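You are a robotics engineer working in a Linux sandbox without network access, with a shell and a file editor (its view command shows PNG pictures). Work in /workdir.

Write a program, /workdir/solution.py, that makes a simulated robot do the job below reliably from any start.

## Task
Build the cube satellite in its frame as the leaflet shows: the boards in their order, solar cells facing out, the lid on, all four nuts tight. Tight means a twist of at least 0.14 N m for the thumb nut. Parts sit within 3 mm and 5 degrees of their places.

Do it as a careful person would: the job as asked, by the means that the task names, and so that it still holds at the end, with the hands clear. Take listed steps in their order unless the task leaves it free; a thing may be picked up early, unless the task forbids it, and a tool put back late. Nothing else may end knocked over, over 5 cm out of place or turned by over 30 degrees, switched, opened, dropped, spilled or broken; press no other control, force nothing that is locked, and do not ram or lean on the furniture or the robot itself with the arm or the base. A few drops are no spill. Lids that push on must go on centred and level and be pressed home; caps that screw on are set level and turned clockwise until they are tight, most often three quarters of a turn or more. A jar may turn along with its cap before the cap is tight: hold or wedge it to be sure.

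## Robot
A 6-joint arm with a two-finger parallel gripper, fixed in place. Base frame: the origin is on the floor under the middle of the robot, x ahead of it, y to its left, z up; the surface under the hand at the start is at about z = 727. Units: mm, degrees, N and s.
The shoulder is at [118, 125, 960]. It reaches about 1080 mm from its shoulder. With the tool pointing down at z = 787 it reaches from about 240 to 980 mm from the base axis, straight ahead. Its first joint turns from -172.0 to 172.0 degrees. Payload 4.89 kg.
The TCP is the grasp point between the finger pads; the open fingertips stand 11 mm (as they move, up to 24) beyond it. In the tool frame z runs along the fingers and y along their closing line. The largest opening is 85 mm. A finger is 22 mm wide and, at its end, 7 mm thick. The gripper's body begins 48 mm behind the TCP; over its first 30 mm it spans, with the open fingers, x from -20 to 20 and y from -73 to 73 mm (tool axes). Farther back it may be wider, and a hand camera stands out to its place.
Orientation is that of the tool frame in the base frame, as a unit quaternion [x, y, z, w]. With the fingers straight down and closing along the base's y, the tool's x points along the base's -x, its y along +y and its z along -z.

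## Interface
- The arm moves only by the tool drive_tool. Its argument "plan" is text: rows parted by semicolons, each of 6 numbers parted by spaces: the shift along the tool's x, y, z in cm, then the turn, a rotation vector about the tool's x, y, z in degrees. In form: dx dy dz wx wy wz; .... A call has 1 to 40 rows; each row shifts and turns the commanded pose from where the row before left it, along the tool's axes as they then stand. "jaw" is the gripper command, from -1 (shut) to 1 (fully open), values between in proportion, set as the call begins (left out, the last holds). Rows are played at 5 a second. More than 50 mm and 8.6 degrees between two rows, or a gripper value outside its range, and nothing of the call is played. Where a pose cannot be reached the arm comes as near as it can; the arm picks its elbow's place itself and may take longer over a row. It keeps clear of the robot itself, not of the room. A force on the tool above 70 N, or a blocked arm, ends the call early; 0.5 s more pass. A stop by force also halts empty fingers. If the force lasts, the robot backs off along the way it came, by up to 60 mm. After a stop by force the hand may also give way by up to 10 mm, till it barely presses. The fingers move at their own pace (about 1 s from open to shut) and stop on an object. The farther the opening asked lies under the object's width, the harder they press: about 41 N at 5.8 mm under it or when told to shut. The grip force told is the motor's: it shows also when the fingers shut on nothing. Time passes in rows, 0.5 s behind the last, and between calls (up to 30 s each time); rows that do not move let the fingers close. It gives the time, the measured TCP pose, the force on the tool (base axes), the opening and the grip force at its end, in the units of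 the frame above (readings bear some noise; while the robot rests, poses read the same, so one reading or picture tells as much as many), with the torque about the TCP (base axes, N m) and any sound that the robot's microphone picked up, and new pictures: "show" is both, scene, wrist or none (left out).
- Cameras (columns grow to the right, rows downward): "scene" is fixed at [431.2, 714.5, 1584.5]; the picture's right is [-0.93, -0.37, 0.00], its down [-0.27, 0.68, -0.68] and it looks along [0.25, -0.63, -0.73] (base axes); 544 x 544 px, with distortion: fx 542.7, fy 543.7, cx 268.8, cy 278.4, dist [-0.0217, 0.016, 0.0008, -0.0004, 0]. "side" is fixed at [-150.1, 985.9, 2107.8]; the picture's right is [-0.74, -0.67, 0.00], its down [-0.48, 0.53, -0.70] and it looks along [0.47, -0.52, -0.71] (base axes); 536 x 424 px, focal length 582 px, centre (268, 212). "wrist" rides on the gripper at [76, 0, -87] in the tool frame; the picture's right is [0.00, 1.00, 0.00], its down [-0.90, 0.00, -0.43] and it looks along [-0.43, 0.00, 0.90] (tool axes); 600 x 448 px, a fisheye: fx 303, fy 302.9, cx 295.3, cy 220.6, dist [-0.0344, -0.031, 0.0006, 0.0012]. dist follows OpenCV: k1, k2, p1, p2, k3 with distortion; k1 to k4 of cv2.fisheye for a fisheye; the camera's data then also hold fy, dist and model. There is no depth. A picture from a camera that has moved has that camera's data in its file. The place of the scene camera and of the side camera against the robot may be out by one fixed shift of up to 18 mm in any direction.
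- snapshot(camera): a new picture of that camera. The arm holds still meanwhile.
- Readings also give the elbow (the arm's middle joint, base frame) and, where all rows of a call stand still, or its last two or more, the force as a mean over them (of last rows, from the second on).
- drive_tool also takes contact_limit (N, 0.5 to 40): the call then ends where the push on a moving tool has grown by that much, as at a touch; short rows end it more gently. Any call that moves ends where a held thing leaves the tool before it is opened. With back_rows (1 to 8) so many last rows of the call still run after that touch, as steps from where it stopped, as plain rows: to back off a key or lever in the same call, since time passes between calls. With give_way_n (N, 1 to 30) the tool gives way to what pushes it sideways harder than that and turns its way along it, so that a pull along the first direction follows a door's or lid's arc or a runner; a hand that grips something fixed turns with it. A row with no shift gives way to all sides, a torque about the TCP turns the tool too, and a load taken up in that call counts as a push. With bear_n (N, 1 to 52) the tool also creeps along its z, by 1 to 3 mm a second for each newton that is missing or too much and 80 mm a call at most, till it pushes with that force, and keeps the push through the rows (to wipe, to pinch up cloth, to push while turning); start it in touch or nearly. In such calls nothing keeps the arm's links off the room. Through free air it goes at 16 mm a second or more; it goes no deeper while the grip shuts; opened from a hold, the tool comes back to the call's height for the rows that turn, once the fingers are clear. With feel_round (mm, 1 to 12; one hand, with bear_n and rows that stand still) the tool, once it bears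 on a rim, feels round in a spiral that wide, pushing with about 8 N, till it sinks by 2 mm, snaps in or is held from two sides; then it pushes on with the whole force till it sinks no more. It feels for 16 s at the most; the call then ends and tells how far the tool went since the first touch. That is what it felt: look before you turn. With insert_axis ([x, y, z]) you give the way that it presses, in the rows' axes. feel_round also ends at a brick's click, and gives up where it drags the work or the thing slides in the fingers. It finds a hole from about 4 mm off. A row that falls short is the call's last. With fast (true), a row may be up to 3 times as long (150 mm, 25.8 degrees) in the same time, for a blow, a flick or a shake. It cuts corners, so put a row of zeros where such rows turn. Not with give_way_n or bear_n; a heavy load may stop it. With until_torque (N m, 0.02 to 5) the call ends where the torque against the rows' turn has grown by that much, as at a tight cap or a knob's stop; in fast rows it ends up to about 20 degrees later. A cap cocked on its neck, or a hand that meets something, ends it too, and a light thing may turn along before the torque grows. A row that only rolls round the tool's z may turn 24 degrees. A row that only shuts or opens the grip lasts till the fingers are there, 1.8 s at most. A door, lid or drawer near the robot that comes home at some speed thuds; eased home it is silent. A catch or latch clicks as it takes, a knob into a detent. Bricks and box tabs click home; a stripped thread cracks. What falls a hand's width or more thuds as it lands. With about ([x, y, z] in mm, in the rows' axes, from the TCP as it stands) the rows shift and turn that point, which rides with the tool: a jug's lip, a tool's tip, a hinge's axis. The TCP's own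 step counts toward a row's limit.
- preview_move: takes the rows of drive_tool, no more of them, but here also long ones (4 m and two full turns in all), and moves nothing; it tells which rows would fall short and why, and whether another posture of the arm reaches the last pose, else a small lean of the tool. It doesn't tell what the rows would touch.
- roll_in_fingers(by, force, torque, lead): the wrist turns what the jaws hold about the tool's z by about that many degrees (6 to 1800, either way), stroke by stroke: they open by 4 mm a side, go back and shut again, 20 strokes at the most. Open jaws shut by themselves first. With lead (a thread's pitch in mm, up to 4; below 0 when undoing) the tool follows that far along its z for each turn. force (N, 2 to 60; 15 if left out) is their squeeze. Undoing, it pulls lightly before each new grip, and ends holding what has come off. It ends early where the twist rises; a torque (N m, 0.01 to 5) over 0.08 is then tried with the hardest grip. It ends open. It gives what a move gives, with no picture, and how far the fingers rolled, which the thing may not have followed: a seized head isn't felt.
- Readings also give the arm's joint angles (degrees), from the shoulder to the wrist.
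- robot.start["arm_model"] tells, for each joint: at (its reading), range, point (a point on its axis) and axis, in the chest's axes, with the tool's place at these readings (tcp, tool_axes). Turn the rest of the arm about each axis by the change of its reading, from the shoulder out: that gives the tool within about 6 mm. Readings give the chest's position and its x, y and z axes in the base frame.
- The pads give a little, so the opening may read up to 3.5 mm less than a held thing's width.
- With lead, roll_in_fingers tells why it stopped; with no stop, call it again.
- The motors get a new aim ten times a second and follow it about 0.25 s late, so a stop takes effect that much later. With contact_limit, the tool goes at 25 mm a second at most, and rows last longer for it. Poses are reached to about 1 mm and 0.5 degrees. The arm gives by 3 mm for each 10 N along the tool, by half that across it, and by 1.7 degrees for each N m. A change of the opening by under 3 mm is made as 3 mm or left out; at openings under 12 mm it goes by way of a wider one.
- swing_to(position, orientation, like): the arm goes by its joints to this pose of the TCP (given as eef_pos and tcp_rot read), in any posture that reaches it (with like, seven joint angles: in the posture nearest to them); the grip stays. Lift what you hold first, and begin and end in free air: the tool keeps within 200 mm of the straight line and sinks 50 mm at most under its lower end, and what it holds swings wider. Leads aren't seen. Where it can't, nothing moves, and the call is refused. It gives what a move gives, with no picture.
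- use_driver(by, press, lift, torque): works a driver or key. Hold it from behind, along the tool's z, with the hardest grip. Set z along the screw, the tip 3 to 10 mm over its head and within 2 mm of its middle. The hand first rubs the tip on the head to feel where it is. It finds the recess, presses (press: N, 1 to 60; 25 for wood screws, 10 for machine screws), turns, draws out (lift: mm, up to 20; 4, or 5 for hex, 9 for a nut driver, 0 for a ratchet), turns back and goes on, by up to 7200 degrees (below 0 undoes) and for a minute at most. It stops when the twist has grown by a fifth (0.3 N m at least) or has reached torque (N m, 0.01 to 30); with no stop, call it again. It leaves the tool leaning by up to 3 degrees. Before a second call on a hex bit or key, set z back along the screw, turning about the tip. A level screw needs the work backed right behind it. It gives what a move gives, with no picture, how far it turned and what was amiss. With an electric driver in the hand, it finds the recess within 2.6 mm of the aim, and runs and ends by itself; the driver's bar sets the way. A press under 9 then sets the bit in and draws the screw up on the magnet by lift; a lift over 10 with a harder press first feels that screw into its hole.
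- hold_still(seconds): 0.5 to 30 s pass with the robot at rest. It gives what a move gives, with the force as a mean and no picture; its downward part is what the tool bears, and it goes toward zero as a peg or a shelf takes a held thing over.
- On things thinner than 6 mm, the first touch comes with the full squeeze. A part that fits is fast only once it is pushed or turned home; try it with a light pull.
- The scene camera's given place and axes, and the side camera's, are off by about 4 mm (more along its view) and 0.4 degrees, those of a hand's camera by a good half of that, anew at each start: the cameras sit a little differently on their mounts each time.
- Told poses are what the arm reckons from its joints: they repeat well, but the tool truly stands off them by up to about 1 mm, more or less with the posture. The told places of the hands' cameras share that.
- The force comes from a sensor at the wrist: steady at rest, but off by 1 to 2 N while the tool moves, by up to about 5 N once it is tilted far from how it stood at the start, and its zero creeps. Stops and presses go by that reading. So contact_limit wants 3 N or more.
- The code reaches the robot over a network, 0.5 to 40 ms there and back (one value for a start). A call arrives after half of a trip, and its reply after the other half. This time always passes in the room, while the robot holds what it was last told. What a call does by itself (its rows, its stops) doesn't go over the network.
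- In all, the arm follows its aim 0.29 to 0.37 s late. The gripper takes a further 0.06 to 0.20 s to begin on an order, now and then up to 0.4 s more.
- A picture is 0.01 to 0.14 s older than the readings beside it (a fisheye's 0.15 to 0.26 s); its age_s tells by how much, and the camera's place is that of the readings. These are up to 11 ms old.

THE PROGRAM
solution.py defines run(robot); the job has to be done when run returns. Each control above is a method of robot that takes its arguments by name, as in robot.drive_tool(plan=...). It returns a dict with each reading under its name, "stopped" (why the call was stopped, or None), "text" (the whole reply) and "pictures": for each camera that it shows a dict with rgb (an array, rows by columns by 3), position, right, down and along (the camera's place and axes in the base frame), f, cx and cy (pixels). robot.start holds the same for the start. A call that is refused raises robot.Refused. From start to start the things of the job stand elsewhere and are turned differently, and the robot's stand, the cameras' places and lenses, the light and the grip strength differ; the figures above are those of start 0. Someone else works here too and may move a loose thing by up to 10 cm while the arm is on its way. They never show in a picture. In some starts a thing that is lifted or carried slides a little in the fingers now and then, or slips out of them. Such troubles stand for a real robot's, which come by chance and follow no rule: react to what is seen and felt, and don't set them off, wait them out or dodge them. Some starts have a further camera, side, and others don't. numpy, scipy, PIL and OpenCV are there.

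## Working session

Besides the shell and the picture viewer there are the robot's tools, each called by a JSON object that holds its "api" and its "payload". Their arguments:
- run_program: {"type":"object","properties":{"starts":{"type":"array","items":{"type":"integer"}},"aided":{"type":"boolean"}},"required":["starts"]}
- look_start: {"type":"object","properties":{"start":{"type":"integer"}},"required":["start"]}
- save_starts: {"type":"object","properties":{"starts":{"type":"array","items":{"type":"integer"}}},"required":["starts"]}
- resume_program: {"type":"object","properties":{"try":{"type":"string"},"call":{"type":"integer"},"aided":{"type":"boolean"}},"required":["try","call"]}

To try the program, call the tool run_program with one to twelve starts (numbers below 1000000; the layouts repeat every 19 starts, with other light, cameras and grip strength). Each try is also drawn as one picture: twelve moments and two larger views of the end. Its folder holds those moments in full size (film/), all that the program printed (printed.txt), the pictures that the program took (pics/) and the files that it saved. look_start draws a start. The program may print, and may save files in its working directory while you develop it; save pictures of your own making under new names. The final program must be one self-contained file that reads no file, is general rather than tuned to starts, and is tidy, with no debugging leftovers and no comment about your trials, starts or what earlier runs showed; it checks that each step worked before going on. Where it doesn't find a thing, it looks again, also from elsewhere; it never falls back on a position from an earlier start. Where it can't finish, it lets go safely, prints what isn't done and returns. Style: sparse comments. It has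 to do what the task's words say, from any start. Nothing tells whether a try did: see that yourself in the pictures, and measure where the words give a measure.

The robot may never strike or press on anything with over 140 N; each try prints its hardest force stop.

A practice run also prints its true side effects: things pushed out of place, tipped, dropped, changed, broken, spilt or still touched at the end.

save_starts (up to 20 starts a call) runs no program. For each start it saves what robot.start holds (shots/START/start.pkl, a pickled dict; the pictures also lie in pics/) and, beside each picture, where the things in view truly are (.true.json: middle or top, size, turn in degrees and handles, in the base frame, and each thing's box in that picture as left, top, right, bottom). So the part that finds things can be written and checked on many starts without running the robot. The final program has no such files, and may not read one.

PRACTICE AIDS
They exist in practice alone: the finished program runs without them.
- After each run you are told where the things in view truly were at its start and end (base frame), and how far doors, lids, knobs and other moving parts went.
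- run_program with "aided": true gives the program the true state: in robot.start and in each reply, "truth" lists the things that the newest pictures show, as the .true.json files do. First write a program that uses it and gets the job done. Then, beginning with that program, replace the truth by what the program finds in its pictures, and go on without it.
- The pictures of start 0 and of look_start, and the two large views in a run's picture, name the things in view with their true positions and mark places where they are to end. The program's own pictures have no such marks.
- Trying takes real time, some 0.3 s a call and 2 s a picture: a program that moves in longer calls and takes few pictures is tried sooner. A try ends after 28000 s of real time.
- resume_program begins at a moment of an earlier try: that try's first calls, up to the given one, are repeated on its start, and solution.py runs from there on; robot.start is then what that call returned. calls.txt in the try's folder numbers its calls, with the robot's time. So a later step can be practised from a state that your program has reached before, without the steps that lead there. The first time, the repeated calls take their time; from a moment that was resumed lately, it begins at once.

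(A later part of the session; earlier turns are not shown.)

View /workdir/v/a.png

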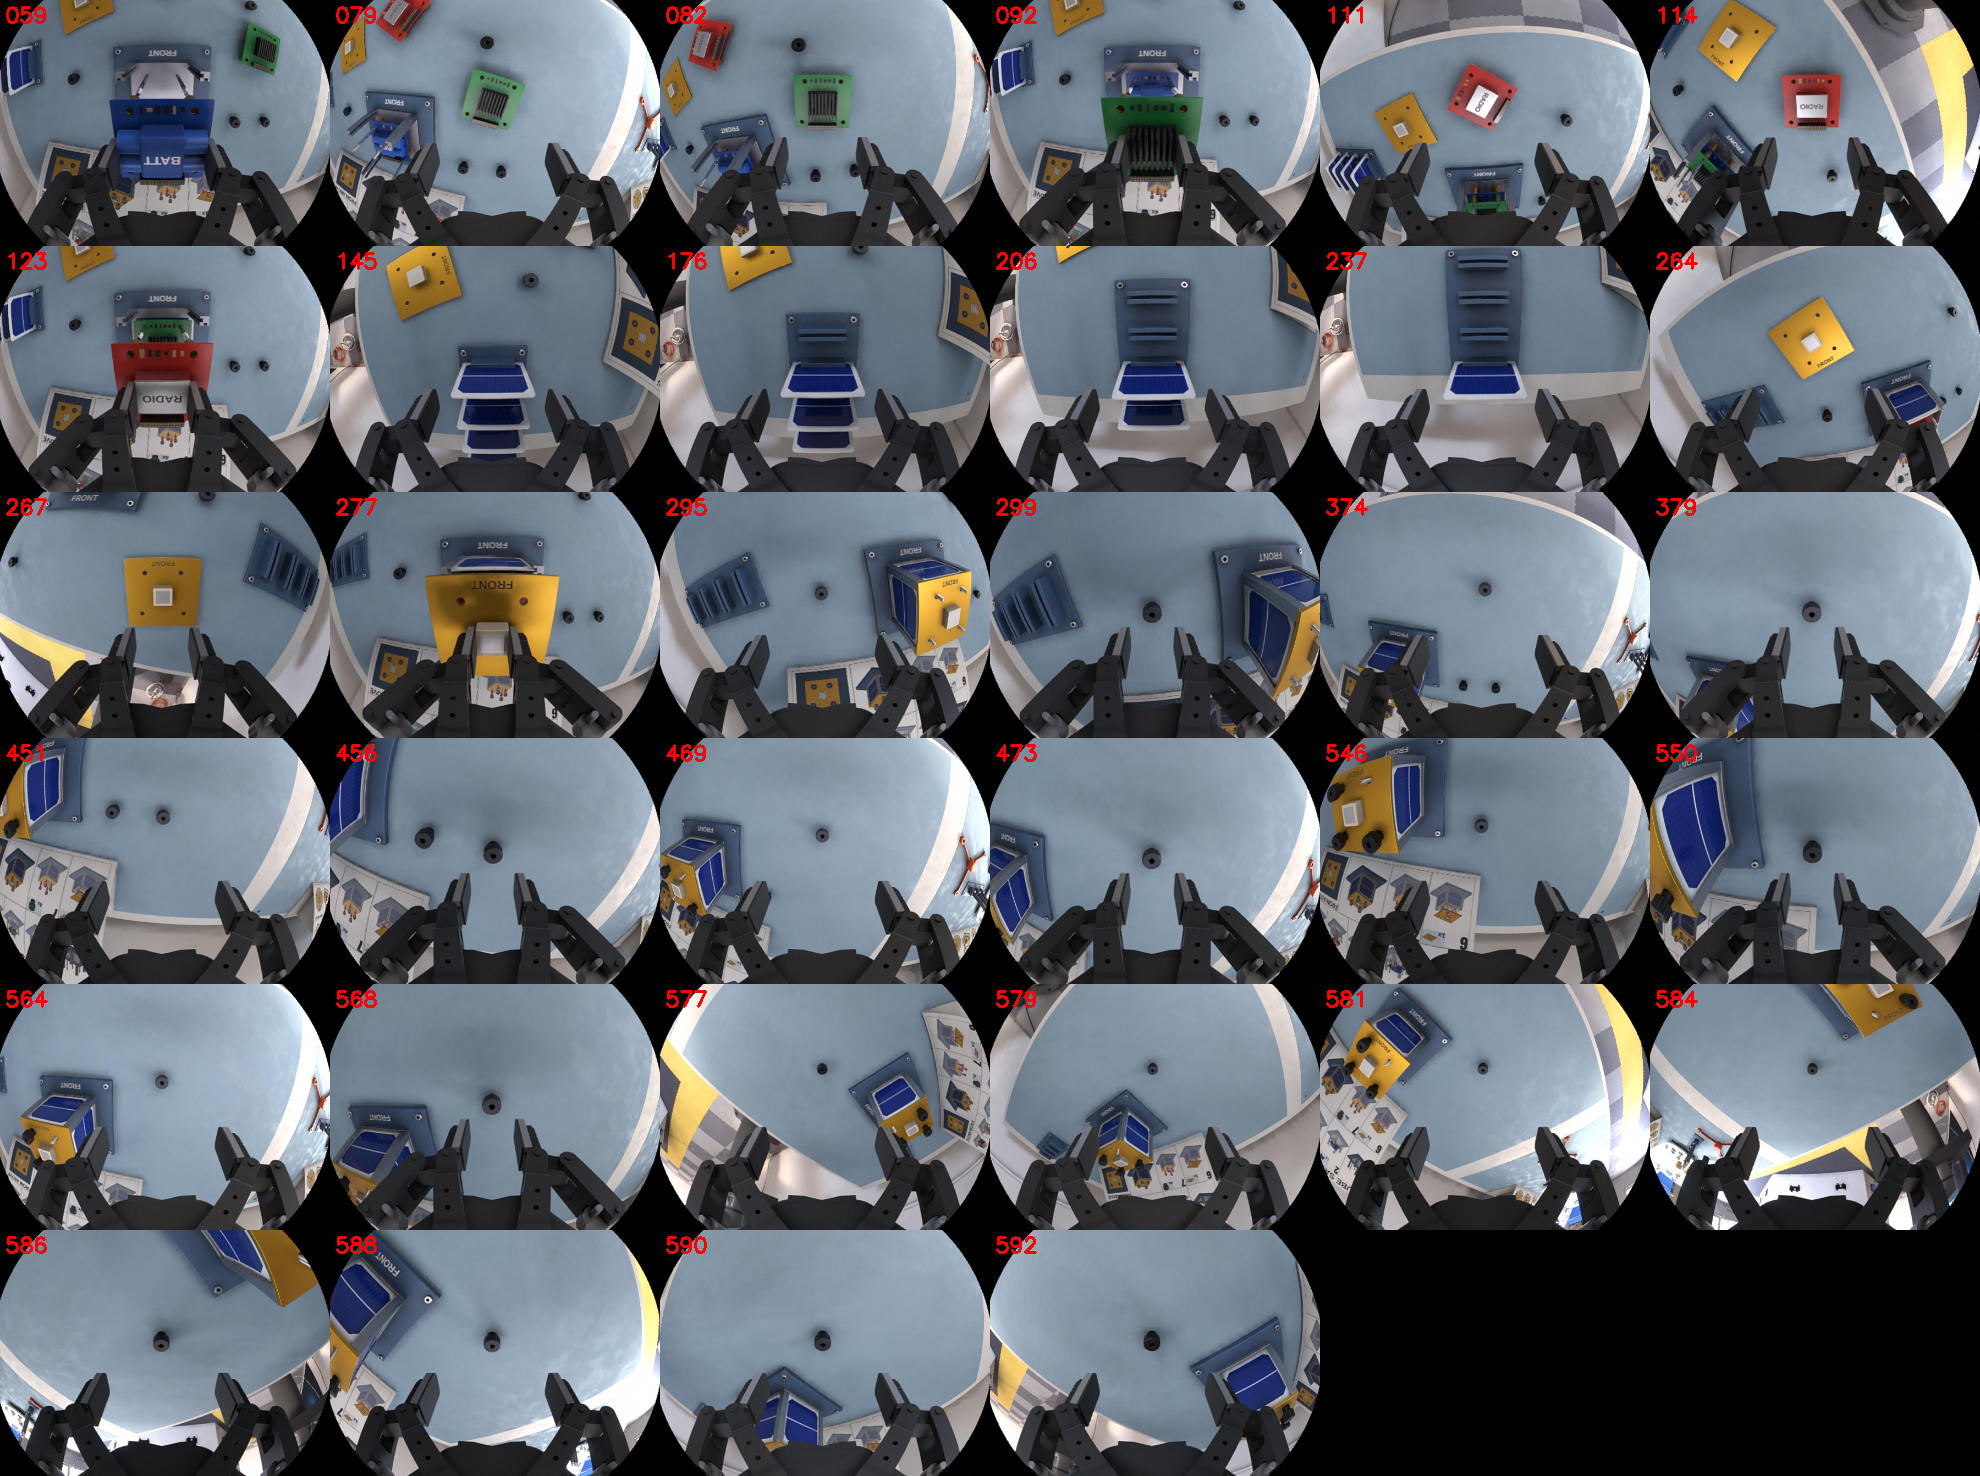

